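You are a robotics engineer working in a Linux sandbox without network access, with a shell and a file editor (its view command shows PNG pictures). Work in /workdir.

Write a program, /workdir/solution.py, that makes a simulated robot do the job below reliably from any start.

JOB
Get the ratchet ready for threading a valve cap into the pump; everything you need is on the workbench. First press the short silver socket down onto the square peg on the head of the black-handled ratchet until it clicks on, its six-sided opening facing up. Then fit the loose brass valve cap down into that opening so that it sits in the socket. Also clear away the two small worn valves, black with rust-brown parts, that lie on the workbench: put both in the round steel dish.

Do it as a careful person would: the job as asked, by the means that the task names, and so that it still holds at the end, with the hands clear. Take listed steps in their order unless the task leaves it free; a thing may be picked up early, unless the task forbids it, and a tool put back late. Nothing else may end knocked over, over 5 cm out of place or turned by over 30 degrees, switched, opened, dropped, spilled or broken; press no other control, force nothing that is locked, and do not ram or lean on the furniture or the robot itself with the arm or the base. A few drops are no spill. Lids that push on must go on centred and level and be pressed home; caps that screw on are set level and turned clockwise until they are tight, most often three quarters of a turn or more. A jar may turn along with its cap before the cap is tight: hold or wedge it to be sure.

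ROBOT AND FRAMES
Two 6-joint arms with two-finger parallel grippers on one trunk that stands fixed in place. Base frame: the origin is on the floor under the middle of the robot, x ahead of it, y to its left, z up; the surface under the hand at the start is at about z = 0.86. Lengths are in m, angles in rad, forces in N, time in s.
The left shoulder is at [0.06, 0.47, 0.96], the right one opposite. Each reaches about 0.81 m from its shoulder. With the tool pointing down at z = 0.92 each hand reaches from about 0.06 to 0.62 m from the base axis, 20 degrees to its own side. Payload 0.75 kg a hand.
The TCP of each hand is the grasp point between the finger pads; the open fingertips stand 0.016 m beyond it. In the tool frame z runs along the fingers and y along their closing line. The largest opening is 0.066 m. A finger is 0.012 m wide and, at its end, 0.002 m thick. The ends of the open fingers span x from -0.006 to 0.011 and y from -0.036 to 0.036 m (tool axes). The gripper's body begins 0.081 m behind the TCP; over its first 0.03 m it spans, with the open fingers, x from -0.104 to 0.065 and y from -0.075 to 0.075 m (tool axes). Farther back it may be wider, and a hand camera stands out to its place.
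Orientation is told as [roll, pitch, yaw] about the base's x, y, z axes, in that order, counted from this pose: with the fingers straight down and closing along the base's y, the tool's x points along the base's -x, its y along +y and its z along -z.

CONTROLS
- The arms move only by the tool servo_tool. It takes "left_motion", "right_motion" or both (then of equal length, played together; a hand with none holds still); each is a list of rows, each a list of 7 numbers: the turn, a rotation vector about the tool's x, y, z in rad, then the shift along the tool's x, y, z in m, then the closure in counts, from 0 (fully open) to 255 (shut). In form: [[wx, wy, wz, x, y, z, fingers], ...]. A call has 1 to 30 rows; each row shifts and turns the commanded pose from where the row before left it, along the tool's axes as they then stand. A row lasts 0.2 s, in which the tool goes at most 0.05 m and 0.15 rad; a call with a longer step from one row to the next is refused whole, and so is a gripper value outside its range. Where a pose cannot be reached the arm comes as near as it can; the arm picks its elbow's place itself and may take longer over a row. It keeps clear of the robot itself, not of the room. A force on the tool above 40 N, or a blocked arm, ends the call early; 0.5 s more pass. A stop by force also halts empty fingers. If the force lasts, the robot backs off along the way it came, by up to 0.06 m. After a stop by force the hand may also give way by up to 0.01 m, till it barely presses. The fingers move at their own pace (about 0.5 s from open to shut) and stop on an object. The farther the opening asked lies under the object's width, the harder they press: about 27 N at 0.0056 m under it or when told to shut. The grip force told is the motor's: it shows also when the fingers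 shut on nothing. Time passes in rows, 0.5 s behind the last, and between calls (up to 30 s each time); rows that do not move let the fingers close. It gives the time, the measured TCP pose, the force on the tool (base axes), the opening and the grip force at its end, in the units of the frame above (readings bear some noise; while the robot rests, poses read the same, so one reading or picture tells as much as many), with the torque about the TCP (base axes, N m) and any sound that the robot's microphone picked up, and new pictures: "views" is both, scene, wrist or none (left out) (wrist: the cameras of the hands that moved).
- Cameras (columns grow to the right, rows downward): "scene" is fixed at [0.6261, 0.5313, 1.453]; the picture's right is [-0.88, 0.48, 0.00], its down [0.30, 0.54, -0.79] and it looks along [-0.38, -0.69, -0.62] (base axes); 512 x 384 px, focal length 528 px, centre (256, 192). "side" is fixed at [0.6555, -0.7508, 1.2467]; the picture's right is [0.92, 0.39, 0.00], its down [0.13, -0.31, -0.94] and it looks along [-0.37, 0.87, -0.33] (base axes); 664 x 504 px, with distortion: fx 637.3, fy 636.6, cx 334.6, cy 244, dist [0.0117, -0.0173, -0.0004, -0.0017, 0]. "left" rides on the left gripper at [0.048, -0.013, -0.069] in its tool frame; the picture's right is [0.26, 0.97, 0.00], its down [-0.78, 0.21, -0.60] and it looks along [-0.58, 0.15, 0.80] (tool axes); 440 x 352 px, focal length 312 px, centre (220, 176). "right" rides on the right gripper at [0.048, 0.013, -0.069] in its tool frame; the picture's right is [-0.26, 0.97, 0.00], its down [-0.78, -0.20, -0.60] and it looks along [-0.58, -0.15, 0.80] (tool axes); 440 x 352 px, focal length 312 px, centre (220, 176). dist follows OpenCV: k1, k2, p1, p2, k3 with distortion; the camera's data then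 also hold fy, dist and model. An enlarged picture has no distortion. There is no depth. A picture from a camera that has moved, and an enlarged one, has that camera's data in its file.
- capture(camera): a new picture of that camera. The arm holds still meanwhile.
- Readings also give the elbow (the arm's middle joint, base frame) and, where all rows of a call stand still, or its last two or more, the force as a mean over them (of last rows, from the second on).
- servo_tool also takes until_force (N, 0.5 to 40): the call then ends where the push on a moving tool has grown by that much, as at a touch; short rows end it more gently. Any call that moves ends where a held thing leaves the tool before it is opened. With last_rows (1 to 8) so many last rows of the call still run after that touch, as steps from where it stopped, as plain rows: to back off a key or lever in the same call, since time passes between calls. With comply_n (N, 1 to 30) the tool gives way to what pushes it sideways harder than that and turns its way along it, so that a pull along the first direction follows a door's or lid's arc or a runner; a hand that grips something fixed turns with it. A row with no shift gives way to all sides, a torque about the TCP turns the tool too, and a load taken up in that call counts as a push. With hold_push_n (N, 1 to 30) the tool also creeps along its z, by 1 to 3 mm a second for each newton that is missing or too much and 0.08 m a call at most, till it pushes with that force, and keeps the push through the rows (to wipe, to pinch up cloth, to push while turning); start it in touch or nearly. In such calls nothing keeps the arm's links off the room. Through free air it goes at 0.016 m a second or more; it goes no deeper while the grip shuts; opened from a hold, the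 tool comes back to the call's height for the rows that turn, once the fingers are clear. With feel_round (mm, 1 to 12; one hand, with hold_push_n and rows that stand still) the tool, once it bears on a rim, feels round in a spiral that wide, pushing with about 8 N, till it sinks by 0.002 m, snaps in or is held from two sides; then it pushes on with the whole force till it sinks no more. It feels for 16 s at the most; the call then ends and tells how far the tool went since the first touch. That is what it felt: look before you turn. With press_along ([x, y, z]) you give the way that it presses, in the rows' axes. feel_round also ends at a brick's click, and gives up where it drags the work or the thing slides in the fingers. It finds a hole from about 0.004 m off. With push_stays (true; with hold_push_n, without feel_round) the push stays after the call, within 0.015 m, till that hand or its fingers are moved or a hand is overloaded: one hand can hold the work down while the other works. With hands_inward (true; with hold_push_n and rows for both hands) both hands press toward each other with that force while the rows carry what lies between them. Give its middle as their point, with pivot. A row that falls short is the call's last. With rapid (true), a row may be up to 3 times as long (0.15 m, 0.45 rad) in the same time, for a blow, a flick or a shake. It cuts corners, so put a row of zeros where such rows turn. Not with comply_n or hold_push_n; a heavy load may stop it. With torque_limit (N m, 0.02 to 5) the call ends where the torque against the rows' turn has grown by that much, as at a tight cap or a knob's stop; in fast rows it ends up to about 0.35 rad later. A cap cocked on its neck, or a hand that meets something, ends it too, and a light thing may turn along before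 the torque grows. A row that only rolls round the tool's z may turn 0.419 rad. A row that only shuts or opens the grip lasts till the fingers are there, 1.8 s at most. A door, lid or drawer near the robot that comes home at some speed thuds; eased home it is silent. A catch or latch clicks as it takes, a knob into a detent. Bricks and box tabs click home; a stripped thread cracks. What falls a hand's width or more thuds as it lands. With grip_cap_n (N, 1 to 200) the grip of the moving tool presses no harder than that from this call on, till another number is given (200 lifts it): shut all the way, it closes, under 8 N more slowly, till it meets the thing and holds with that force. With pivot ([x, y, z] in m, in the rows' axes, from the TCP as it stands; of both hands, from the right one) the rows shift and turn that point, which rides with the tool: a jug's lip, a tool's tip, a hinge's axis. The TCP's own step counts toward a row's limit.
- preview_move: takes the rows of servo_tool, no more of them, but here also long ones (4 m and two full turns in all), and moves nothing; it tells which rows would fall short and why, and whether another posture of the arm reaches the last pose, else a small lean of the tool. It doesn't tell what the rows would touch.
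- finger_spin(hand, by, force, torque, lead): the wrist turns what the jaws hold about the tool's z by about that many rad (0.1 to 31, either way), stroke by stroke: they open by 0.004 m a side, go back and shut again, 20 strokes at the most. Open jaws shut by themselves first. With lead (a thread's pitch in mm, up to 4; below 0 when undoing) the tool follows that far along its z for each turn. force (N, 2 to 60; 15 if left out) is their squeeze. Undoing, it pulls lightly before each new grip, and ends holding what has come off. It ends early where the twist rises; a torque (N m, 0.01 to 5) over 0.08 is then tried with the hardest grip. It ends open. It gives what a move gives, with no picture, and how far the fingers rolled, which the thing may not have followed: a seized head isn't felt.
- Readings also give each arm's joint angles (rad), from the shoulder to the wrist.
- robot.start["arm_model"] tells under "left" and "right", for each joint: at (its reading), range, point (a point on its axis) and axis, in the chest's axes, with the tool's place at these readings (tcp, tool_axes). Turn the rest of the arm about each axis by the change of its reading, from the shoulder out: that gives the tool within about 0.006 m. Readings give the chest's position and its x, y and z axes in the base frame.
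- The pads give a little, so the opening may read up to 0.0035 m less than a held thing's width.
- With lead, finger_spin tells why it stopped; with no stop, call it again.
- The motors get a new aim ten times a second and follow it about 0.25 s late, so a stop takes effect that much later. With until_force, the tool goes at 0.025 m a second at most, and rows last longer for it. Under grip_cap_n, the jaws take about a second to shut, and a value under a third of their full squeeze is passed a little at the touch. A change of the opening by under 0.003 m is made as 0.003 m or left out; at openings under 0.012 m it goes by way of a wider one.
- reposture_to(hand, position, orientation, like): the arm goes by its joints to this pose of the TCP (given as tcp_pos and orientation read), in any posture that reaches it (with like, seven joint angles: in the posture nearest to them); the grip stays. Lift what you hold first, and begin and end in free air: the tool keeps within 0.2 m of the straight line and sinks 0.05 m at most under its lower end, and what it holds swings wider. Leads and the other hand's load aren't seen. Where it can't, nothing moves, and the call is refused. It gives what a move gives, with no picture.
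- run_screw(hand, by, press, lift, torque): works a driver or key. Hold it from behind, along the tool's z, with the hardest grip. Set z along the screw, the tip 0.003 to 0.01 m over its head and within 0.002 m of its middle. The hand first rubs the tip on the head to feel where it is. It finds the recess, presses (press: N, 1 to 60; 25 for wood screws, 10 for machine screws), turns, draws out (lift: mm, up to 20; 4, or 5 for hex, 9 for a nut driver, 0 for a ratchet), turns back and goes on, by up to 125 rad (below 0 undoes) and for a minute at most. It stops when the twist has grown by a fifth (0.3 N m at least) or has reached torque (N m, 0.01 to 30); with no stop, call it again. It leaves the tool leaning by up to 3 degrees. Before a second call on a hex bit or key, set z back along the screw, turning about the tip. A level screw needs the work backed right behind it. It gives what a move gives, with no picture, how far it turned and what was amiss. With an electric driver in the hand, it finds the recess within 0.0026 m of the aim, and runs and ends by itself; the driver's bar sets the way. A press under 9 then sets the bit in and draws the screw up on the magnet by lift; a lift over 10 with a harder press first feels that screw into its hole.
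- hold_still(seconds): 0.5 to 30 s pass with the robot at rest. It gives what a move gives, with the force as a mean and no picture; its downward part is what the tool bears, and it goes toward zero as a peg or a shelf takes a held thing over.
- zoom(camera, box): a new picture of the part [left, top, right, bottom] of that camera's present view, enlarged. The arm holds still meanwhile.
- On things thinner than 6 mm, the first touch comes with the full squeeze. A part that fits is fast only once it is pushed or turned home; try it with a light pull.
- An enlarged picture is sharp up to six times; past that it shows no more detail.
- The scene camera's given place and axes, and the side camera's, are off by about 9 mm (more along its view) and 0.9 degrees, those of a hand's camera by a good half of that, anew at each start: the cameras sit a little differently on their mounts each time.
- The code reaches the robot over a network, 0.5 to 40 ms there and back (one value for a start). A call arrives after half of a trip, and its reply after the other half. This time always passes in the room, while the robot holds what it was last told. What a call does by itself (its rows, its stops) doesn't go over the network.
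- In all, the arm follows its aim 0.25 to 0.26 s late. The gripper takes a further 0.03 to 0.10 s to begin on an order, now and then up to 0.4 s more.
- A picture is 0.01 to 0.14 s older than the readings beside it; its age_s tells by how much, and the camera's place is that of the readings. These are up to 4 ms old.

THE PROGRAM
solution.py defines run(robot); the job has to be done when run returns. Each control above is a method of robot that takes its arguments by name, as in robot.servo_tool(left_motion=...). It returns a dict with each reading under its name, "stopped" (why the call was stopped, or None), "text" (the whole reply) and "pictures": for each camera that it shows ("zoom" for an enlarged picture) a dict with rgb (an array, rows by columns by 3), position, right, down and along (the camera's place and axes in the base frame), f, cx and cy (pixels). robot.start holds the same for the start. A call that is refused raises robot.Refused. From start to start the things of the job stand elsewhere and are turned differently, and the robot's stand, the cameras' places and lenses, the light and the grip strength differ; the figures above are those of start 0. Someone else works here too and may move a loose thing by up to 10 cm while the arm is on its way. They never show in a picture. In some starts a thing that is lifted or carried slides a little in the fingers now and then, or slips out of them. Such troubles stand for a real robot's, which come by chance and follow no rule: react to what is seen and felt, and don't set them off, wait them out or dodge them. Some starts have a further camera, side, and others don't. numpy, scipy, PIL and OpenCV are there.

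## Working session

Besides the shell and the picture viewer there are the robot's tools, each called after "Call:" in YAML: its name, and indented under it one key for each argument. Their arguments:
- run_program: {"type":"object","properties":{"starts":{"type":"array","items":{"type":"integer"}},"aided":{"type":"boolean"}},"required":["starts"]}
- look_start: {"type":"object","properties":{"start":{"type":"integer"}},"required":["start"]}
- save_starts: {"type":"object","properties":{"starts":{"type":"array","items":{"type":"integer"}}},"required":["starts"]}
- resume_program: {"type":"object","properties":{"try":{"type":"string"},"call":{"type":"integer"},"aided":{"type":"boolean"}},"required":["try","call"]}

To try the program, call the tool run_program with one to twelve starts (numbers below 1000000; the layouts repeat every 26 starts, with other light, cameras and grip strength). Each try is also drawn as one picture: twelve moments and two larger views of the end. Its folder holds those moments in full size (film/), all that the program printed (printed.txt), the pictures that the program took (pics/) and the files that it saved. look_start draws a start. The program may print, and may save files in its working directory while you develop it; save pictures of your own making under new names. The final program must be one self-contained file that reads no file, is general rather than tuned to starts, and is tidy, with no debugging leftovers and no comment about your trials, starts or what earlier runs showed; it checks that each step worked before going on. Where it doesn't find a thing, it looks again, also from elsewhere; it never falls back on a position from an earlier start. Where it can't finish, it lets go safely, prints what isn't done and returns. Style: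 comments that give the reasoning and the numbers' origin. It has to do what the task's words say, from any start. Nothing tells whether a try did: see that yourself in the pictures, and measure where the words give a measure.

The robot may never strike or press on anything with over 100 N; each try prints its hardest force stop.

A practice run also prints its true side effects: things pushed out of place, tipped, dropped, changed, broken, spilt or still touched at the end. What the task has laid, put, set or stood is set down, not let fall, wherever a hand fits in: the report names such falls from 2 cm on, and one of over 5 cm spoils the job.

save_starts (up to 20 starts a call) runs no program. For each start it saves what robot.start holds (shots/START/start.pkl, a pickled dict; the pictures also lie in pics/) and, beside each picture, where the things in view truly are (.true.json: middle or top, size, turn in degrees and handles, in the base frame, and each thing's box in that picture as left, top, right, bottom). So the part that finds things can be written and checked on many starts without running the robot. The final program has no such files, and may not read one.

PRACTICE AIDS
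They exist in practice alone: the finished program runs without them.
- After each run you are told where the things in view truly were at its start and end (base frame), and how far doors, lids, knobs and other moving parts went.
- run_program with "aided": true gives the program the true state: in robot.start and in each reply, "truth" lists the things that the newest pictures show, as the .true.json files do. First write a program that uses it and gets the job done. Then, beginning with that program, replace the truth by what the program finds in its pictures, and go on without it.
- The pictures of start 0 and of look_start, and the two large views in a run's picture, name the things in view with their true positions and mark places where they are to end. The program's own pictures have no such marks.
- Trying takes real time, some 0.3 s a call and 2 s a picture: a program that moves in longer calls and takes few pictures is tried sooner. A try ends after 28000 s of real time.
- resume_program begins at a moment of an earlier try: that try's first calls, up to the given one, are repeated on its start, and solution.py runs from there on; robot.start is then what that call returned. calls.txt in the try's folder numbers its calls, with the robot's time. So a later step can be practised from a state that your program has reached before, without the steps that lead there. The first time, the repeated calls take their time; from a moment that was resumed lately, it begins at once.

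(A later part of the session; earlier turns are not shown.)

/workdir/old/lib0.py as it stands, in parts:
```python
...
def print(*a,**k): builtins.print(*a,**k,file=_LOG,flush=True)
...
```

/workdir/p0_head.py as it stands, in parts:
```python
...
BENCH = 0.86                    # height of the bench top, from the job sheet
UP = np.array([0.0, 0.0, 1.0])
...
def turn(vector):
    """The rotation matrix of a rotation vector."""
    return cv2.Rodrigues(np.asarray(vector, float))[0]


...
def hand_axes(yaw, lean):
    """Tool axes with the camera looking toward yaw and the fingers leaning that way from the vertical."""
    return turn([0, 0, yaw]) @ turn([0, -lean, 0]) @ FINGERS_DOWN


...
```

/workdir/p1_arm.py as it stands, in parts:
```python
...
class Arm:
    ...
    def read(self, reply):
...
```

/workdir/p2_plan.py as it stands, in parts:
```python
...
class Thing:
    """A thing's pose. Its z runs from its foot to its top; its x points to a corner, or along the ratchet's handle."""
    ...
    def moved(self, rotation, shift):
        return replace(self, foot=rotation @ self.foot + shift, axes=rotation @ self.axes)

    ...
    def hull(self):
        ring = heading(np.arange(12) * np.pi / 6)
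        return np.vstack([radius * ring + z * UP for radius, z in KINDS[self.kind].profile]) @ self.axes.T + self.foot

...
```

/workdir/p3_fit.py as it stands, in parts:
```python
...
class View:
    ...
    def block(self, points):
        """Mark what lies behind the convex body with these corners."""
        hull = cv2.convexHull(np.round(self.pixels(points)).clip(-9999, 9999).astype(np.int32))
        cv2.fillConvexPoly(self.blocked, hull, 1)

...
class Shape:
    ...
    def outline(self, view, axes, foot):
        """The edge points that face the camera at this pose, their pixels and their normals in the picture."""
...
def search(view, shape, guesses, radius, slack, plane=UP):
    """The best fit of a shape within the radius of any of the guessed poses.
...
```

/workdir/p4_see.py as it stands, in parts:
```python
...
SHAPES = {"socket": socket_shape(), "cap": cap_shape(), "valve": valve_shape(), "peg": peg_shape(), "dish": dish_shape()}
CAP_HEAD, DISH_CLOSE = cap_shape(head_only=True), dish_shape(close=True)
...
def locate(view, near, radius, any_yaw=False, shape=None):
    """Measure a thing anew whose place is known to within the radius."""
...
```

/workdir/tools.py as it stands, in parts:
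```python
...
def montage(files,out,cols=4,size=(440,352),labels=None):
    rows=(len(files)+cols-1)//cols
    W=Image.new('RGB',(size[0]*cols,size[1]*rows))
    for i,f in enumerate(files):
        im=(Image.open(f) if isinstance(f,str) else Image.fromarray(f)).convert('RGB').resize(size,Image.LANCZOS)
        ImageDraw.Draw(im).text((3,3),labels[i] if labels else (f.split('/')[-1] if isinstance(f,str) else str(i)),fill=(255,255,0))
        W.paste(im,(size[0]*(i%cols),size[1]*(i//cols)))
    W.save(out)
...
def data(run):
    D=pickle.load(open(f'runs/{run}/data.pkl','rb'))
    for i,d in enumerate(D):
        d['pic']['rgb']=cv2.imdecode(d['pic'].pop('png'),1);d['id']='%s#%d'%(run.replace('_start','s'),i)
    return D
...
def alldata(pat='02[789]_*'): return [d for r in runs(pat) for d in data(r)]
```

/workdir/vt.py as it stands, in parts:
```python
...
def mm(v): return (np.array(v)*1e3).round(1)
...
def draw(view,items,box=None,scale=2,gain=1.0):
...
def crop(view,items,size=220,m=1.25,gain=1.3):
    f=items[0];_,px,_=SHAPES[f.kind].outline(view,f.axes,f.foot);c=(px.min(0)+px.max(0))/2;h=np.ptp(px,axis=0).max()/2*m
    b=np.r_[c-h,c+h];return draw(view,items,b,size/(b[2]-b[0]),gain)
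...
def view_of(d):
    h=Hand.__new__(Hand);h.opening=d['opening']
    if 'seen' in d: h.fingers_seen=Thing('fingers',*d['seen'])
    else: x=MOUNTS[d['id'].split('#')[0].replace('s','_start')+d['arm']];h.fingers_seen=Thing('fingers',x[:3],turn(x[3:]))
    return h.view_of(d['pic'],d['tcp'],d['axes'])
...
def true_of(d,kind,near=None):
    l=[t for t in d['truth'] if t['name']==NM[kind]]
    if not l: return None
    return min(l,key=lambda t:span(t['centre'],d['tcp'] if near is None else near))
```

```bash
cd /workdir && cut -c1-210 runs/030_start2/log.txt
```

```text
   12 calib left [9.2 1.  3.8] 0.63
   20 calib right [ 2.4  1.  -4.1] 0.69
   20    #5 locate dish(404,-168,-9 t2 y-3 s0.57) d [ 5.4 17.3 -9.3] | off true [-31.  35.  -9.] tilt 0
   20    #5 locate dish(541,-146,-9 t1 y-2 s0.33) d [16.  36.8 -8.6] | off true [105.  57.  -9.] tilt 0
   20    #5 locate dish(439,-213,0 t2 y-1 s0.84) d [-4.1  0.3  0.3] | off true [ 3. -9.  0.] tilt 0
   20    #5 locate dish(450,-211,7 t2 y-1 s0.83) d [-14.5   6.    6.8] | off true [14. -7.  7.] tilt 0
   20    #5 locate dish(439,-212,-7 t1 y-1 s0.68) d [-5.8  9.9 -6.7] | off true [ 3. -9. -7.] tilt 0
   20 survey ratchet(310,11,0 t0 y84 s0.69) dish(439,-213,0 t2 y-1 s0.84) valve(325,-38,0 t0 y0 s1.00) socket(467,228,0 t0 y0 s1.00) socket(487,231,0 t0 y0 s1.00) socket(460,227,0 t0 y0 s1.00) socket(438,194,0 
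   20 inspect [309.6  10.6 875. ] [left yaw -60 lean 17 cost 0.0]
   24    #6 locate peg(313,-2,-8 t0 y2 s0.66) d [  3.4 -12.7  -8.4] | off true [ 3.  6. -8.] tilt None
   24    #6 locate socket(295,27,15 t0 y-19 s0.36) d [-14.6  16.5  -7. ] | off true [-165. -198.   15.] tilt 0
   24   notice valve(330,-49,0 t0 y0 s1.00)
   24 inspect [467.3 228.1 860. ] [left yaw -30 lean 17 cost 0.0]
   27   notice socket(461,226,0 t0 y0 s1.00)
   27    #7 identify socket(462,228,-6 t2 y1 s0.53) d [ 1.   2.  -5.9] | off true [ 2.  2. -6.] tilt 0
   27   votes [ 0.   7.2 -0.2 -2.   0.   0. ]
   27 fetch socket(462,228,-6 t2 y1 s0.53) direct [left yaw -90 lean 22 cost 1.8] detour [left yaw -90 lean 22 cost 5.6]
   33    #8 locate socket(458,224,-4 t2 y2 s0.56) d [-4.5 -3.5  2.1] | off true [-2. -1. -4.] tilt 0
   38    #9 locate socket(460,223,-3 t2 y2 s0.61) d [ 1.6 -1.6  0.6] | off true [-1. -3. -3.] tilt 0
   40   opening 0.0317
   41    #10 load socket(459,223,7 t2 y1 s0.64) d [ 0.8  0.1 -0.1] | off true [-0. -3. -4.] tilt 1
   41 thread 0 [left yaw -89 lean 24 cost 0.3]
   47    #11 load socket(281,-4,34 t21 y4 s0.75) d [-0.1 -0.6 -0.5] | off true [  2.  -2. -10.] tilt 21
   47    #11 locate peg(313,-9,-8 t1 y2 s0.63) d [ 0.1 -7.1  0.8] | off true [ 3. -2. -8.] tilt None
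   50    #12 load socket(310,-7,31 t20 y3 s0.74) d [-0.   0.1 -0.1] | off true [ 1. -2. -8.] tilt 21
   50    #12 trim peg(311,-4,-8 t2 y2 s0.27) d [-1.7  5.4 -0.3] | off true [ 1.  4. -8.] tilt None
   52      hover along -3.9 across 0.7 z 2.9 [ 2.2 -1.6  6.2] | true along -8 across 4 z 3 tilt 21 yaw 4
   56      slid along 2.8 across -1.5 z -1.6 [-11.1  13.6   3.7] | true along -1 across 2 z -1 tilt 21 yaw 4
   61      righted along 4.2 across 1.3 z -9.1 [-10.5  15.5  -0.9] | true along 1 across 1 z -8 tilt 2 yaw 1
   62     press [313.3  -2.3 903.4] [-6.9 10.3  2.5] False
   63     press [313.4  -2.3 903.3] [-8.7 11.5  5.5] False
   63     press [313.6  -2.5 902.8] [ 0. -1. 15.] False
   64     press [313.6  -2.7 902.6] [ 3.1 -5.  18.5] False
   65     press [313.5  -2.  902. ] [-2.3  2.6 15.7] False
   65      HEARD heard: snap
   65     press [313.4  -1.9 900.5] [-1.5 -0.5 20.5] True
   67 inspect [311.4  -3.9 875. ] [right yaw 60 lean 17 cost 0.0]
   75    #13 locate peg(300,-19,7 t1 y-17 s0.36) d [-11.3 -14.9   7.1] | off true [-10. -11.   7.] tilt None
   75    #13 locate socket(315,-12,19 t2 y13 s0.53) d [ 3.6 -7.7 -2.8] | off true [ 4. -3. -3.] tilt 0
   75   brass [-0.06 -0.05 -0.05]
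   75   notice valve(348,-75,0 t0 y0 s1.00) valve(375,100,0 t0 y0 s1.00) cap(389,64,0 t0 y0 s0.92) cap(406,82,0 t0 y0 s0.98)
   75 inspect [405.6  82.1 860. ] [right yaw 60 lean 17 cost 0.0]
   78   notice valve(387,102,0 t0 y0 s1.00) cap(408,77,0 t0 y0 s0.98)
   78    #14 identify cap(403,68,-1 t1 y5 s0.61) d [-4.6 -8.2 -0.9] | off true [ 2. -6. -1.] tilt 0
   78 fetch cap(403,68,-1 t1 y5 s0.61) direct [left yaw -55 lean 15 cost 0.1] detour [left yaw -55 lean 15 cost 4.1]
   85    #15 locate cap(408,79,-5 t2 y-3 s0.63) d [ 5.1 10.8 -4. ] | off true [ 7.  5. -5.] tilt 0
   86    #16 locate cap(406,81,-5 t4 y-3 s0.68) d [-2.7  1.6  0.2] | off true [ 5.  6. -5.] tilt 0
   89    #17 locate cap(406,78,-5 t4 y-3 s0.67) d [-0.  -2.6 -0.4] | off true [ 4.  3. -6.] tilt 0
   91   opening 0.0211
   92    #18 load cap(404,78,5 t4 y-3 s0.62) d [ 0.1 -0.5  0.4] | off true [ 4.  2. -6.] tilt 2
   92 seat [left yaw -48 lean 20 cost 0.1]
   96    #19 load cap(291,-31,63 t2 y14 s0.62) d [-0.3 -0.   0.2] | off true [ 9.  4. -6.] tilt 6
   96    #19 locate socket(323,-3,20 t3 y1 s0.47) d [8.  8.2 0.9] | off true [12.  4. -2.] tilt 0
   99    #20 load cap(321,-4,57 t4 y1 s0.63) d [ 0.3  0.3 -0.5] | off true [ 8.  4. -6.] tilt 3
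   99    #20 trim socket(320,-0,19 t3 y1 s0.33) d [-3.2  3.1 -0.7] | off true [ 9.  7. -3.] tilt 0
  103      hover along 0.7 across -0.6 z 4.4 [ 2.  -3.3  5. ] | true along 1 across 2 z 9 tilt 4 yaw -3
  109      down along 2.6 across -1.2 z -17.8 [ 2.1 -4.9  9.9] | true along 3 across 2 z -14 tilt 4 yaw -3
  111 inspect [315.  -11.6 875. ] [right yaw 60 lean 17 cost 0.0]
  118    #21 locate peg(312,5,-7 t2 y-25 s0.43) d [-2.5 17.  -6.5] | off true [ 2. 14. -6.] tilt None
  118    #21 locate socket(322,1,16 t0 y1 s0.40) d [ 6.8 12.9 -6. ] | off true [12.  9. -6.] tilt 0
  118   brass [0.44 0.64 0.66]
  118    #21 cap_on cap(312,-13,37 t5 y9 s0.60) d [ -9.7 -14.1   6.8] | off true [ 1. -8. -0.] tilt 5
  118   notice valve(347,-77,0 t0 y0 s1.00) cap(348,43,0 t0 y0 s0.96) valve(375,99,0 t0 y0 s1.00)
  118   cap depth 10.8 tilt 6
  118 fetch cap(312,-13,37 t5 y9 s0.60) direct [right yaw 69 lean 22 cost 1.1] detour [right yaw 69 lean 22 cost 5.7]
  121    #22 locate cap(316,-10,36 t6 y11 s0.58) d [ 3.6  3.3 -1.7] | off true [ 5. -4. -2.] tilt 5
  126    #23 locate cap(314,-8,36 t4 y11 s0.51) d [-1.5  1.2  0.6] | off true [ 4. -3. -1.] tilt 5
  129   opening 0.0272
  130 SETBACK the fingers did not close on the cap
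  145 calib left [9.1 1.3 3.7] 0.67
  155 calib right [ 2.2  1.5 -4. ] 0.71
  155    #29 locate dish(398,-163,-8 t0 y1 s0.55) d [ 1.4 23.2 -8.2] | off true [-38.  40.  -8.] tilt 0
  155    #29 locate dish(439,-212,-1 t2 y-1 s0.84) d [-3.2  3.6 -1.1] | off true [ 3. -8. -1.] tilt 0
  155    #29 locate dish(450,-211,6 t2 y1 s0.83) d [-15.9   4.5   6.3] | off true [13. -7.  6.] tilt 0
  155    #29 locate dish(438,-213,-7 t1 y-1 s0.61) d [-6.7 11.6 -6.8] | off true [  2. -10.  -7.] tilt 0
  155 survey ratchet(292,17,0 t0 y84 s0.24) dish(439,-212,-1 t2 y-1 s0.84) valve(338,-93,0 t0 y0 s1.00) valve(373,84,0 t0 y0 s1.00) valve(348,-87,0 t0 y0 s1.00) cap(310,17,0 t0 y0 s0.95) valve(393,124,0 t0 y0 s
  155 inspect [291.9  17.5 875. ] [left yaw -60 lean 17 cost 0.0]
  160    #30 locate peg(301,17,9 t1 y46 s0.49) d [ 9.  -0.8  9.3] | off true [-9. 25.  9.] tilt None
  160    #30 locate socket(302,9,31 t1 y-11 s0.46) d [ 9.8 -8.2  8.7] | off true [-9. 17.  9.] tilt 0
  160   brass [0.31 0.57 0.63]
  160    #30 cap_on cap(301,15,46 t18 y-10 s0.53) d [0.2 5.8 0.8] | off true [-12.  22.   8.] tilt 5
  160   notice cap(345,-45,0 t0 y0 s0.98)
  160   cap depth 16.7 tilt 17
  160 inspect [ 439.5 -211.9  858.9] [right yaw 30 lean 17 cost 0.0]
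  165    #31 locate dish(439,-209,-7 t3 y0 s0.84) d [-0.8  2.9 -5.7] | off true [ 2. -5. -7.] tilt 0
  165   notice
  165   stored
  165 inspect [372.9  84.4 860. ] [left yaw -45 lean 17 cost 0.0]
  170   notice valve(388,125,0 t0 y0 s1.00)
  170    #32 identify valve(401,118,-8 t1 y3 s0.64) d [12.7 -6.6 -7.5] | off true [11.  1. -8.] tilt 0
  170 fetch valve(401,118,-8 t1 y3 s0.64) direct [right yaw 75 lean 38 cost 5.4] detour [left yaw -45 lean 15 cost 4.1]
  174    #33 locate valve(395,123,-2 t3 y6 s0.62) d [-6.   5.3  5.3] | off true [ 4.  6. -2.] tilt 0
  178    #34 locate valve(395,121,-3 t4 y8 s0.65) d [ 0.3 -2.4 -0.7] | off true [ 4.  4. -3.] tilt 0
  181   opening 0.0131
  182 aside [left yaw -60 lean 15 cost 2.4] valve(391,0,1 t4 y-7 s0.65)
  192 inspect [390.   0. 860.] [right yaw 60 lean 17 cost 0.0]
  199   notice cap(308,38,0 t0 y0 s0.90) valve(383,-17,0 t0 y0 s1.00)
  199    #37 identify valve(388,-9,-3 t1 y-6 s0.59) d [ 4.9  8.1 -2.7] | off true [ 2. -6. -3.] tilt 0
  199 fetch valve(388,-9,-3 t1 y-6 s0.59) direct [right yaw 60 lean 15 cost 0.5] detour [right yaw 60 lean 15 cost 14.0]
  204    #38 locate valve(391,-8,-2 t1 y-5 s0.54) d [3.  1.1 0.3] | off true [ 5. -5. -2.] tilt 0
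  207    #39 locate valve(391,-5,-1 t2 y-3 s0.57) d [-0.2  2.4  1.1] | off true [ 5. -2. -1.] tilt 0
  209   opening 0.0148
  210 store [right yaw 60 lean 14 cost 0.5] valve(426,-231,14 t2 y-3 s0.57)
  215    #41 locate dish(433,-208,-2 t3 y-1 s0.49) d [-5.4  1.4  5.1] | off true [-2. -4. -2.] tilt 0
  223 inspect [ 438.7 -208.9  853.2] [right yaw 30 lean 17 cost 0.0]
  227    #42 locate dish(438,-208,-6 t3 y-0 s0.83) d [-0.7  0.6  0.4] | off true [ 2. -4. -6.] tilt 0
  227   notice valve(425,-232,0 t0 y0 s1.00)
  227   stored valve(413,-237,14 t0 y0 s1.00)
  227 inspect [344.5 -45.2 860. ] [right yaw 60 lean 17 cost 0.0]
  229   notice cap(329,57,0 t0 y0 s0.99) valve(344,-80,0 t0 y0 s1.00)
  229    #43 identify valve(347,-76,-2 t1 y39 s0.63) d [ 3.5  4.1 -1.9] | off true [ 4. -5. -2.] tilt 0
  229 fetch valve(347,-76,-2 t1 y39 s0.63) direct [right yaw 45 lean 30 cost 1.8] detour [right yaw 60 lean 15 cost 4.0]
  234    #44 locate valve(350,-75,-3 t2 y38 s0.64) d [ 2.9  1.6 -1.4] | off true [ 7. -4. -3.] tilt 0
  238    #45 locate valve(352,-70,-4 t1 y39 s0.58) d [ 2.   4.3 -0.4] | off true [ 9.  1. -4.] tilt 0
  240   opening 0.015
  242 store [right yaw 45 lean 30 cost 1.4] valve(451,-187,14 t1 y39 s0.58)
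  245    #47 locate dish(436,-209,-1 t2 y-0 s0.66) d [-1.6 -1.   5.1] | off true [ 0. -6. -1.] tilt 0
  254 inspect [ 438.  -208.4  853.6] [right yaw 30 lean 17 cost 0.0]
  258    #48 locate dish(439,-208,-6 t3 y-0 s0.84) d [0.8 0.  0. ] | off true [ 2. -4. -6.] tilt 0
  258   notice valve(425,-233,0 t0 y0 s1.00) valve(444,-193,0 t0 y0 s1.00)
  258   stored valve(413,-237,14 t0 y0 s1.00) valve(431,-200,14 t0 y0 s1.00)
  258 inspect [301.7   9.3 875. ] [left yaw -60 lean 17 cost 0.0]
  264    #49 locate peg(311,4,-6 t0 y43 s0.43) d [ 9.8 -5.6 -6.5] | off true [ 2. 12. -6.] tilt None
  264    #49 locate socket(313,-4,17 t1 y3 s0.42) d [ 11.  -13.2  -5.4] | off true [ 2.  4. -5.] tilt 0
  264   brass [0.48 0.6  0.64]
  264    #49 cap_on cap(314,1,30 t11 y2 s0.64) d [ 1.6  4.6 -1.3] | off true [ 2.  5. -8.] tilt 5
  264   notice cap(342,-45,0 t0 y0 s0.97)
  264   cap depth 18.7 tilt 11
  268 END cpu 17
```

```bash
cd /workdir && cut -c1-210 runs/030_start0/log.txt | head -60
```

```text
   11 calib left [5.4 2.  3.8] 0.66
   20 calib right [-4.5 -1.3  1.8] 0.78
   20    #5 locate dish(433,-221,3 t2 y1 s0.76) d [-12.9  23.8   3.3] | off true [18. -3.  3.] tilt 0
   20    #5 locate dish(423,-207,4 t2 y1 s0.88) d [-6.8 -3.6  3.9] | off true [ 8. 11.  4.] tilt 0
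   20    #5 locate dish(432,-204,5 t3 y1 s0.86) d [-11.4   1.4   4.9] | off true [17. 14.  5.] tilt 0
   20    #5 locate dish(424,-211,4 t3 y0 s0.76) d [-10.    9.1   3.8] | off true [9. 7. 4.] tilt 0
   20 survey ratchet(368,39,0 t0 y90 s0.46) dish(423,-207,4 t2 y1 s0.88) valve(420,40,0 t0 y0 s1.00) valve(422,-48,0 t0 y0 s1.00) valve(419,40,0 t0 y0 s1.00) valve(401,45,0 t0 y0 s1.00) valve(405,-40,0 t0 y0 s1
   20 inspect [367.6  39.2 875. ] [right yaw 60 lean 17 cost 0.0]
   24    #6 locate peg(360,53,-1 t2 y10 s0.76) d [-7.2 13.3 -0.8] | off true [-0. 11. -1.] tilt None
   24    #6 locate socket(347,29,14 t1 y14 s0.39) d [-20.1  -9.9  -8. ] | off true [ -70. -101.   14.] tilt 0
   24   notice valve(410,53,0 t0 y0 s1.00) valve(417,-35,0 t0 y0 s1.00) cap(541,110,0 t0 y0 s1.00)
   24 SETBACK no loose socket is to be seen
   36 calib left [5.3 1.9 4. ] 0.67
   45 calib right [-4.7 -1.3  2.1] 0.79
   45    #12 locate dish(432,-216,6 t1 y1 s0.64) d [-8.9 18.2  6. ] | off true [17.  2.  6.] tilt 0
   45    #12 locate dish(425,-205,1 t2 y-0 s0.70) d [-4.2 -0.6  1.5] | off true [11. 13.  1.] tilt 0
   45    #12 locate dish(428,-201,4 t1 y-0 s0.65) d [-18.4   2.9   4.1] | off true [14. 17.  4.] tilt 0
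   45 survey ratchet(369,43,0 t0 y90 s0.46) dish(425,-205,1 t2 y-0 s0.70) valve(422,40,0 t0 y0 s1.00) valve(424,-49,0 t0 y0 s1.00) valve(400,45,0 t0 y0 s1.00) valve(404,-39,0 t0 y0 s1.00) socket(430,124,0 t0 y0
   45 inspect [369.4  43.3 875. ] [right yaw 60 lean 17 cost 0.0]
   50    #13 locate peg(360,52,-0 t1 y9 s0.75) d [-9.5  8.4 -0.1] | off true [-1. 10. -0.] tilt None
   50    #13 locate socket(348,29,13 t1 y-13 s0.41) d [-21.7 -14.8  -8.9] | off true [ -69. -101.   13.] tilt 0
   50   notice valve(410,52,0 t0 y0 s1.00) valve(417,-35,0 t0 y0 s1.00) cap(541,108,0 t0 y0 s1.00)
   50 inspect [ 244.8 -354.8  860. ] [right yaw 30 lean 6 cost 0.1]
   54   notice
   54 SETBACK no loose socket is to be seen
   65 calib left [5.5 1.7 4.3] 0.66
   75 calib right [-4.7 -1.2  1.9] 0.78
   75    #20 locate dish(433,-223,3 t1 y1 s0.70) d [-24.7  42.5   3.4] | off true [18. -5.  3.] tilt 0
   75    #20 locate dish(424,-207,5 t1 y-0 s0.78) d [ -9.6 -10.1   4.9] | off true [10. 12.  5.] tilt 0
   75    #20 locate dish(430,-202,-0 t2 y1 s0.62) d [-14.9   2.1  -0. ] | off true [16. 16. -0.] tilt 0
   75    #20 locate dish(428,-211,-4 t2 y1 s0.63) d [-9.6 -2.1 -4.4] | off true [13.  8. -4.] tilt 0
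   75 survey ratchet(371,40,0 t0 y96 s0.72) dish(424,-207,5 t1 y-0 s0.78) valve(419,-49,0 t0 y0 s1.00) valve(419,39,0 t0 y0 s1.00) valve(417,39,0 t0 y0 s1.00) valve(405,48,0 t0 y0 s1.00) valve(409,-41,0 t0 y0 s
   75 inspect [371.2  40.2 875. ] [right yaw 60 lean 17 cost 0.0]
   79    #21 locate peg(360,52,-0 t1 y10 s0.76) d [-11.1  11.6  -0.4] | off true [-0. 10. -0.] tilt None
   79    #21 locate socket(348,28,14 t1 y18 s0.40) d [-23.4 -12.   -7.7] | off true [ -69. -102.   14.] tilt 0
   79   notice valve(410,52,0 t0 y0 s1.00) valve(416,-37,0 t0 y0 s1.00) cap(541,108,0 t0 y0 s1.00)
   79 SETBACK no loose socket is to be seen
   91 calib left [5.6 1.9 4. ] 0.64
  101 calib right [-4.5 -1.1  1.9] 0.76
  101    #27 locate dish(432,-216,5 t1 y-0 s0.70) d [-8.3 18.9  5. ] | off true [18.  2.  5.] tilt 0
  101    #27 locate dish(421,-210,4 t1 y1 s0.89) d [-5.4 -2.4  3.5] | off true [7. 8. 4.] tilt 0
  101    #27 locate dish(431,-207,4 t0 y-0 s0.74) d [-8.5 -0.7  4.5] | off true [17. 12.  4.] tilt 0
  101 survey ratchet(370,43,0 t0 y90 s0.42) dish(421,-210,4 t1 y1 s0.89) valve(421,39,0 t0 y0 s1.00) valve(423,-47,0 t0 y0 s1.00) valve(400,41,0 t0 y0 s1.00) valve(404,-45,0 t0 y0 s1.00) socket(427,124,0 t0 y0 
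  101 inspect [369.7  43.3 875. ] [right yaw 60 lean 17 cost 0.0]
  106    #28 locate peg(360,52,-1 t1 y10 s0.75) d [-9.5  8.9 -0.6] | off true [-0. 10. -1.] tilt None
  106    #28 locate socket(347,29,14 t0 y30 s0.39) d [-22.7 -14.2  -8.1] | off true [ -70. -101.   14.] tilt 0
  106   notice valve(410,52,0 t0 y0 s1.00) valve(414,-35,0 t0 y0 s1.00) cap(541,108,0 t0 y0 s1.00)
  106 SETBACK no loose socket is to be seen
  117 calib left [5.5 2.  4. ] 0.64
  126 calib right [-4.4 -1.2  2.1] 0.78
  126    #34 locate dish(430,-217,7 t1 y1 s0.74) d [-14.3  26.6   7. ] | off true [16.  1.  7.] tilt 0
  126    #34 locate dish(424,-204,5 t2 y0 s0.88) d [-8.4 -2.6  4.8] | off true [ 9. 14.  5.] tilt 0
  126    #34 locate dish(431,-201,-0 t1 y-0 s0.66) d [-14.7   3.8  -0.2] | off true [17. 17. -0.] tilt 0
  126    #34 locate dish(430,-208,-6 t3 y2 s0.53) d [-12.3   6.2  -5.6] | off true [15. 11. -6.] tilt 0
  126 survey ratchet(367,37,0 t0 y90 s0.55) dish(424,-204,5 t2 y0 s0.88) valve(421,-50,0 t0 y0 s1.00) valve(421,38,0 t0 y0 s1.00) valve(418,40,0 t0 y0 s1.00) valve(402,51,0 t0 y0 s1.00) valve(406,-36,0 t0 y0 s1
  126 inspect [367.4  37.2 875. ] [right yaw 60 lean 17 cost 0.0]
  131    #35 locate peg(360,52,-0 t1 y14 s0.73) d [-7.6 15.2 -0.2] | off true [-0. 10. -0.] tilt None
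  131    #35 locate socket(347,28,14 t1 y25 s0.40) d [-20.4  -9.4  -8.1] | off true [ -70. -102.   14.] tilt 0
  131   notice valve(410,53,0 t0 y0 s1.00) valve(417,-35,0 t0 y0 s1.00) cap(543,112,0 t0 y0 s0.98)
  131 SETBACK no loose socket is to be seen
```

```bash
cd /workdir && cat > sv.py <<'E'
import sys
exec(open('vt.py').read())
def shape_of(f): return {'head':CAP_HEAD,'close':DISH_CLOSE}.get(f[7]) or SHAPES[f[1]]
def pic(d,size=330,full=False,only=None,gain=1.2):
    v=view_of(d);fits=[f for f in d['fits'] if not only or f[1] in only]
    px=[shape_of(f).outline(v,f[3],f[2])[1] for f in fits]
    if full or not px: b=np.array([0,-44,440,396.])
    else: P=np.vstack(px);c=(P.min(0)+P.max(0))/2;h=np.ptp(P,axis=0).max()/2*1.3;b=np.r_[c-h,c+h]
    s=size/(b[2]-b[0]);raw=draw(v,[],b,s,gain);im=raw.copy()
    for k,p in enumerate(px):
        for q in p: cv2.circle(im,tuple(np.round((q-b[:2])*s*8).astype(int).clip(-99999,99999).tolist()),7,[(255,0,0),(0,255,255),(0,255,0)][k%3],-1,cv2.LINE_AA,3)
    return im,d['id']+' '+' '.join('%s%.2f'%(f[1],f[4]) for f in fits)
if __name__=='__main__':
    out=[];run=None
    for a in sys.argv[1:]:
        if '_' in a: D=data(a.replace('_','_start') if 'start' not in a else a)
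        else: out.append(pic(D[int(a.rstrip('f'))],full=a.endswith('f')))
    montage([o[0] for o in out],'m.png',min(4,len(out)),(330,330),[o[1] for o in out])
E
python3 sv.py 030_2 11 12 13 19 20 21 30 49 030_0 6f; grep -n "Looking\|SETBACK" runs/030_start0/log.txt | head -9; sed -n '60,100p' runs/030_start0/log.txt | grep -v dish | cut -c1-170
```

```text
12:   24 SETBACK no loose socket is to be seen
25:   54 SETBACK no loose socket is to be seen
37:   79 SETBACK no loose socket is to be seen
48:  106 SETBACK no loose socket is to be seen
60:  131 SETBACK no loose socket is to be seen
74:  159 SETBACK no loose socket is to be seen
128:  263 SETBACK the peg and what the hand holds are not both to be seen
153:  326 SETBACK no loose valve is to be seen
  131 SETBACK no loose socket is to be seen
  143 calib left [5.3 1.8 4.1] 0.67
  153 calib right [-4.4 -1.2  2. ] 0.76
  153 inspect [363.4  40.3 875. ] [right yaw 60 lean 17 cost 0.0]
  157    #42 locate peg(360,53,-1 t1 y10 s0.74) d [-3.2 12.8 -0.7] | off true [-0. 11. -1.] tilt None
  157    #42 locate socket(346,28,15 t0 y15 s0.40) d [-17.2 -12.   -7.5] | off true [ -71. -102.   14.] tilt 0
  157   notice valve(410,52,0 t0 y0 s1.00) valve(417,-35,0 t0 y0 s1.00) cap(541,110,0 t0 y0 s1.00)
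  157 inspect [242.4  99.2 860. ] [right yaw 75 lean 17 cost 0.0]
  159   notice cap(409,62,0 t0 y0 s0.51)
  159 SETBACK no loose socket is to be seen
  170 calib left [5.4 1.8 4. ] 0.66
  180 calib right [-4.4 -1.4  1.9] 0.79
  180 inspect [367.5  39.4 875. ] [right yaw 60 lean 17 cost 0.0]
  185    #50 locate peg(360,52,-0 t2 y9 s0.75) d [-7.5 12.8 -0.4] | off true [-1. 10. -0.] tilt None
  185    #50 locate socket(349,31,12 t1 y0 s0.41) d [-18.4  -8.8 -10.4] | off true [-68. -99.  12.] tilt 0
  185   notice valve(410,53,0 t0 y0 s1.00) valve(414,-35,0 t0 y0 s1.00) cap(541,110,0 t0 y0 s1.00) socket(413,155,0 t0 y0 s1.00)
  185 inspect [413.5 154.7 860. ] [left yaw -45 lean 17 cost 0.0]
  190   notice cap(527,60,0 t0 y0 s0.97) socket(427,119,0 t0 y0 s1.00)
  190    #51 identify socket(422,125,3 t1 y22 s0.63) d [-5.   6.3  3.2] | off true [ 5. -5.  3.] tilt 0
  190 inspect [422.3 125.1 863.2] [left yaw 60 lean 6 cost 4.1]
  195    #52 locate socket(419,129,1 t1 y19 s0.63) d [-3.   4.  -2.7] | off true [ 2. -1.  1.] tilt 0
  195   votes [-1.  -3.6 -1.3  8.3  1.2  0. ]
  195 fetch socket(419,129,1 t1 y19 s0.63) direct [left yaw -15 lean 15 cost 0.3] detour [left yaw -15 lean 15 cost 4.3]
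  200    #53 locate socket(420,125,2 t1 y19 s0.63) d [ 1.  -3.7  1.6] | off true [ 3. -5.  2.] tilt 0
  204    #54 locate socket(419,125,2 t1 y19 s0.60) d [-1.1 -0.2 -0.4] | off true [ 2. -5.  2.] tilt 0
  205   opening 0.0317
  206    #55 load socket(417,125,12 t1 y19 s0.63) d [ 0.2 -0.6 -0.3] | off true [ 2. -5.  2.] tilt 0
  206 thread 0 [left yaw -55 lean 15 cost 0.0]
  211    #56 load socket(331,39,42 t21 y-18 s0.71) d [-0.1  0.2 -0.1] | off true [-2. -7.  4.] tilt 20
  211    #56 locate peg(375,47,10 t1 y55 s0.49) d [15.4 -5.5 10.1] | off true [15.  5. 10.] tilt None
  216    #57 load socket(344,60,49 t19 y-63 s0.73) d [-0.   0.6 -0.7] | off true [-1. -5.  2.] tilt 19
  216    #57 locate peg(395,58,6 t2 y40 s0.46) d [20.1 11.7 -4.1] | off true [36. 16.  6.] tilt None
```

View /workdir/m.png

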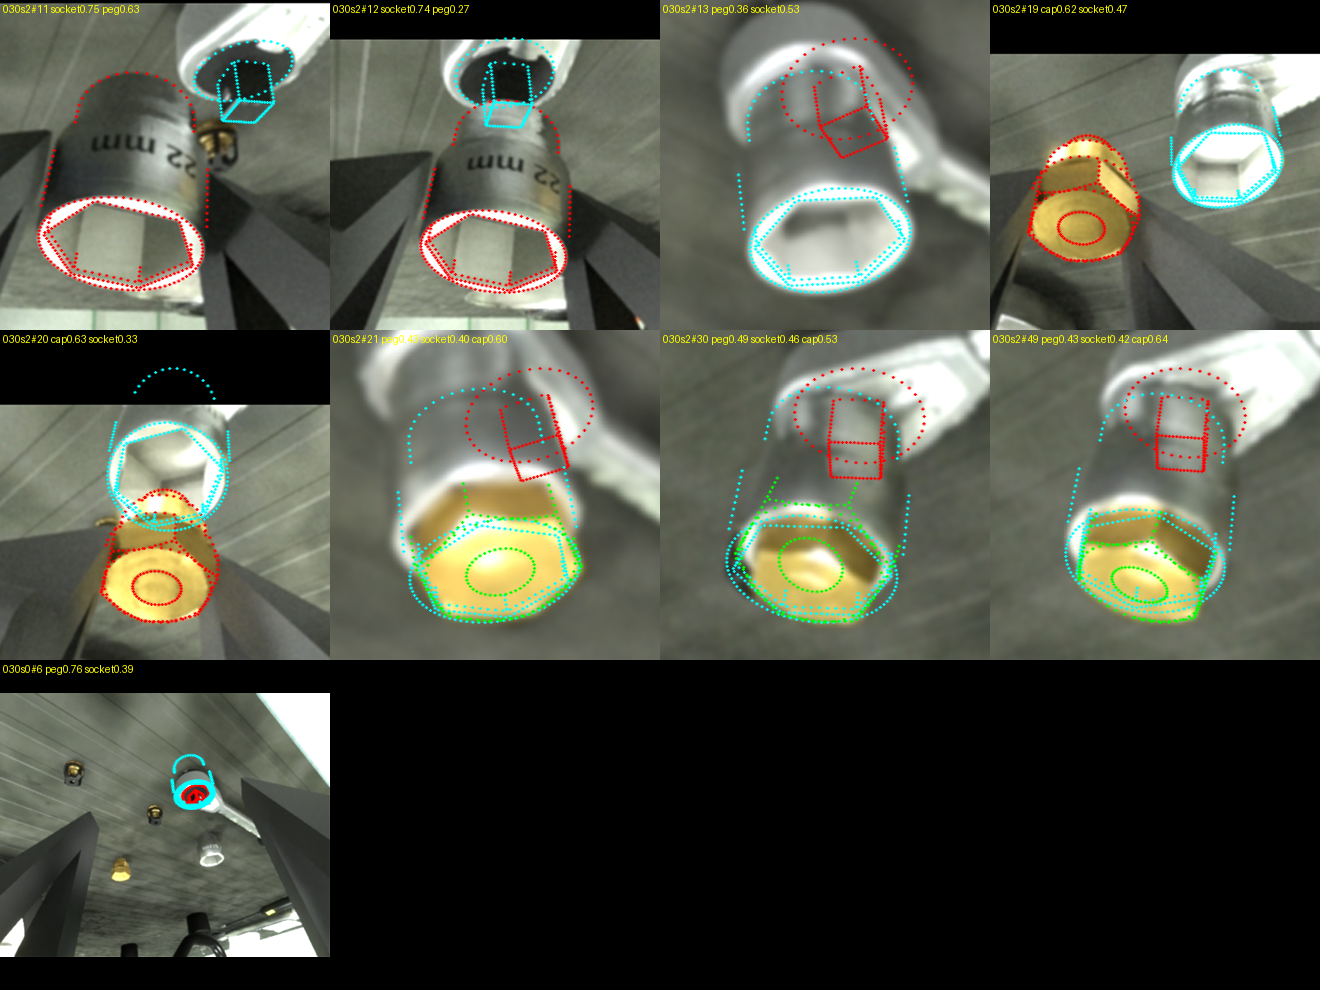

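```bash
cd /workdir && sed -n '100,152p' runs/030_start0/log.txt | grep -v "dish\|calib" | cut -c1-170; python3 sv.py 030_0 56 57 58 59 56f 57f 58f 59f
```

```text
  216    #57 locate peg(395,58,6 t2 y40 s0.46) d [20.1 11.7 -4.1] | off true [36. 16.  6.] tilt None
  221    #58 load socket(405,85,48 t18 y10 s0.63) d [0.7 0.3 0.2] | off true [ 1. -6.  4.] tilt 17
  221    #58 locate peg(404,39,-3 t1 y48 s0.47) d [  8.5 -19.1  -9. ] | off true [44. -3. -3.] tilt None
  224    #59 load socket(411,66,43 t19 y19 s0.60) d [ 0.  -0.4  0.3] | off true [-0. -6.  3.] tilt 18
  224    #59 locate peg(407,35,-5 t1 y45 s0.47) d [ 2.5 -4.5 -1.5] | off true [47. -7. -5.] tilt None
  226    #60 load socket(403,36,30 t18 y16 s0.62) d [-0.2  0.  -0.2] | off true [-0. -6.  3.] tilt 18
  226    #60 trim peg(405,37,-5 t1 y45 s0.00) d [-1.8  2.3  0. ] | off true [45. -5. -5.] tilt None
  229      hover along -4.2 across -2.0 z 3.2 [ 0.4 -2.1  4.7] | true along 34 across 26 z -5 tilt 18 yaw 38
  233      slid along 3.6 across 2.5 z -2.2 [-8.9 15.9 -0.9] | true along 42 across 30 z -11 tilt 18 yaw 36
  238      righted along 2.6 across 4.5 z -8.0 [-12.7  15.7  -2.6] | true along 41 across 30 z -14 tilt 3 yaw 38
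  239     press [412.5  37.5 910.6] [-0.8  0.6  6.6] False
  240     press [412.4  37.4 910.6] [-9.8 10.4  5.8] False
  240     press [412.5  37.4 910.5] [ 2.8 -5.4 14.7] False
  241     press [411.6  37.7 908.8] [ 4.9 -8.6 19. ] False
  242     press [411.4  37.9 907.5] [ 0.8  1.1 17.7] False
  242     press [409.1  40.4 899. ] [ 1.1 -0.9 20.1] False
  243     press [402.8  43.9 880.8] [-4.8  4.8  9.8] False
  244     press [402.8  43.9 880.7] [ 0.5 -4.3 16.8] False
  245     press [403.   43.9 879.8] [-3.6  3.5 17. ] False
  250 thread 0 [left yaw -22 lean 12 cost 0.3]
  253    #61 load socket(389,25,39 t23 y17 s0.29) d [-7.1 10.3  0.4] | off true [  4. -11. -13.] tilt 79
  253    #61 locate peg(411,15,-12 t1 y67 s0.00) d [  4.6 -19.6  -7. ] | off true [ 52. -26. -12.] tilt None
  256    #62 load socket(405,24,34 t34 y35 s0.30) d [ 9.5 11.9 -4.6] | off true [  7.  -5. -19.] tilt 78
  256    #62 locate peg(413,43,-13 t2 y20 s0.38) d [ 6.2  8.7 -8.6] | off true [ 53.   2. -14.] tilt None
  260    #63 load socket(428,81,34 t33 y34 s0.31) d [ 9.  11.2 -4.4] | off true [  6.  -5. -18.] tilt 79
  260    #63 locate peg(409,49,-1 t2 y21 s0.50) d [ 2.  14.   4.2] | off true [49.  7. -1.] tilt None
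  263    #64 load socket(416,73,48 t27 y10 s0.29) d [-4.1  6.2  6.9] | off true [ 9. -8. -7.] tilt 79
  263    #64 locate peg(416,38,-13 t2 y18 s0.43) d [ 9.8  3.3 -8.3] | off true [ 57.  -4. -13.] tilt None
  263 SETBACK the peg and what the hand holds are not both to be seen
  264 aside [left yaw -60 lean 15 cost 0.2] socket(330,80,0 t2 y-23 s0.00)
  268    #65 load socket(331,83,26 t12 y-23 s0.33) d [0.  1.8 5.5] | off true [  5. -15. -11.] tilt 68
  276 inspect [ 421.4 -207.   863.8] [right yaw 30 lean 17 cost 0.0]
  283   notice
  283   stored
  283 inspect [414.4 -35.  860. ] [left yaw -60 lean 17 cost 0.0]
  288   notice valve(411,-51,0 t0 y0 s1.00) valve(413,37,0 t0 y0 s1.00) cap(512,62,0 t0 y0 s0.84) cap(532,55,0 t0 y0 s0.80)
  288    #67 identify valve(416,-58,-0 t1 y67 s0.66) d [ 4.7 -6.7 -0.3] | off true [  6. -10.  -0.] tilt 0
  288 fetch valve(416,-58,-0 t1 y67 s0.66) direct [right yaw 45 lean 22 cost 0.1] detour [right yaw 45 lean 15 cost 4.0]
  297    #68 locate valve(412,-40,0 t2 y73 s0.72) d [-4.1 17.6  0.3] | off true [2. 8. 0.] tilt 0
  298    #69 locate valve(413,-39,1 t3 y74 s0.68) d [1.  1.1 0.6] | off true [2. 9. 1.] tilt 0
  302    #70 locate valve(410,-41,2 t3 y74 s0.69) d [-2.5 -1.9  1. ] | off true [-0.  7.  2.] tilt 0
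  304   opening 0.0147
  305 store [right yaw 45 lean 22 cost 0.1] valve(433,-188,14 t3 y74 s0.69)
  316 inspect [ 420.4 -209.5  865.6] [right yaw 30 lean 17 cost 0.0]
  320   notice valve(452,-178,0 t0 y0 s1.00)
  320   stored valve(438,-186,14 t0 y0 s1.00)
  320 inspect [526.8  60.1 860. ] [left yaw -45 lean 17 cost 0.0]
  324   notice cap(532,52,0 t0 y0 s0.93)
  324 inspect [532.4  51.9 860. ] [left yaw -60 lean 17 cost 1.5]
  326   notice cap(528,49,0 t0 y0 s0.91)
```

View /workdir/m.png

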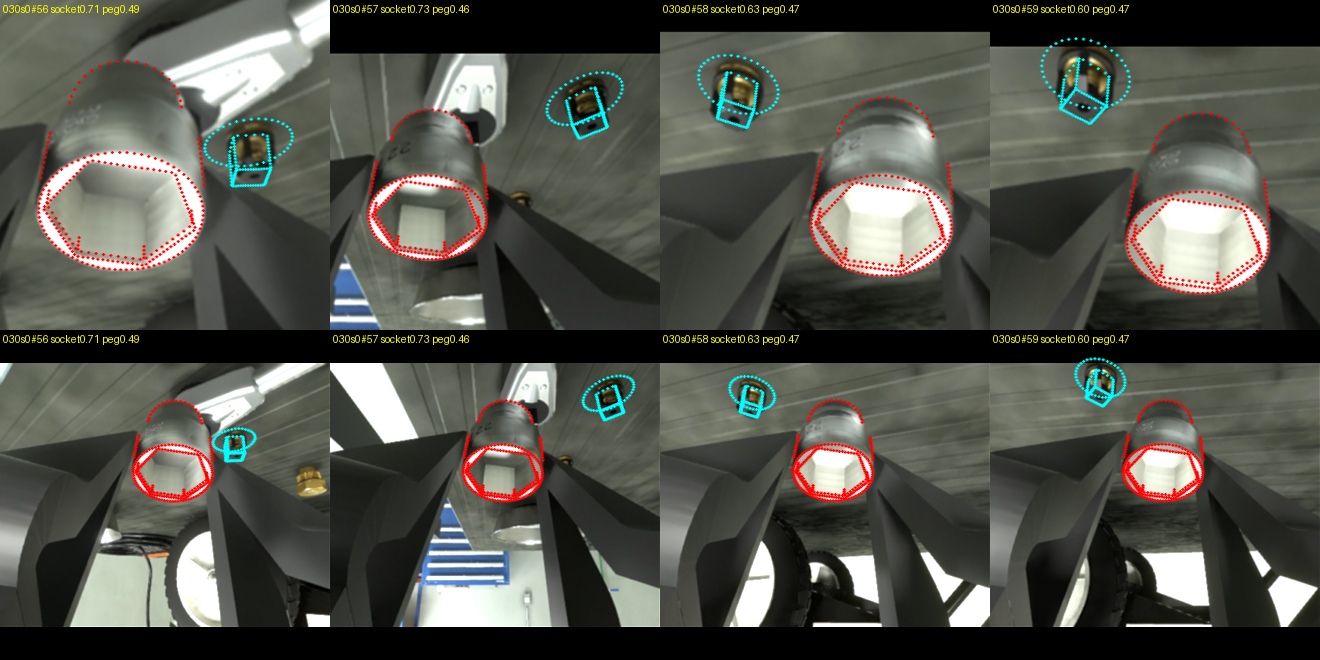

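```bash
cd /workdir && cat > t_pg.py <<'E'
exec(open('vt.py').read())
L=[]
for d in alldata('02[789]_*')+alldata('030_*'):
    if not(d['tag']=='look_peg' or any(f[1]=='peg' and f[4]>0.6 for f in d.get('fits',[]))): continue
    t=true_of(d,'peg')
    if not t: continue
    v=view_of(d)
    if d['tag']:
        s=true_of(d,'socket');ax=d['axes']@hand_axes(0,0.26).T@UP
        so=search(v,SHAPES['socket'],[Thing('socket',np.array(s['centre'])-0.016*ax,d['axes']@hand_axes(0,0.26).T@turn(y*UP)) for y in (0,.26,.52,.78)],0.012,[.01,.01,.01,.15,.15,.3],v.axes[2]);v.block(so.hull())
    elif d['held']: v.block(Thing(*d['held']).moved(d['axes'],d['tcp']).hull())
    f=locate(v,Thing('peg',np.r_[t['centre'][:2],BENCH],turn(0.1*UP)),0.015)
    L.append((d,v.blocked,f.foot,f.axes,f.score,np.array(t['centre'])))
pickle.dump(L,open('pegv.pkl','wb'))
ims=[];lab=[]
for d,b,foot,axes,sc,c in L[::2][:32]:
    v=view_of(d);f=Thing('peg',foot,axes);ims.append(crop(v,[f],200,1.9,1.0));lab.append(d['id']+' %.2f %s'%(sc,mm(foot-c+0.027*UP).round()))
print(len(L));montage(ims,'m.png',8,(200,200),lab)
E
python3 t_pg.py
```

```text
47
```

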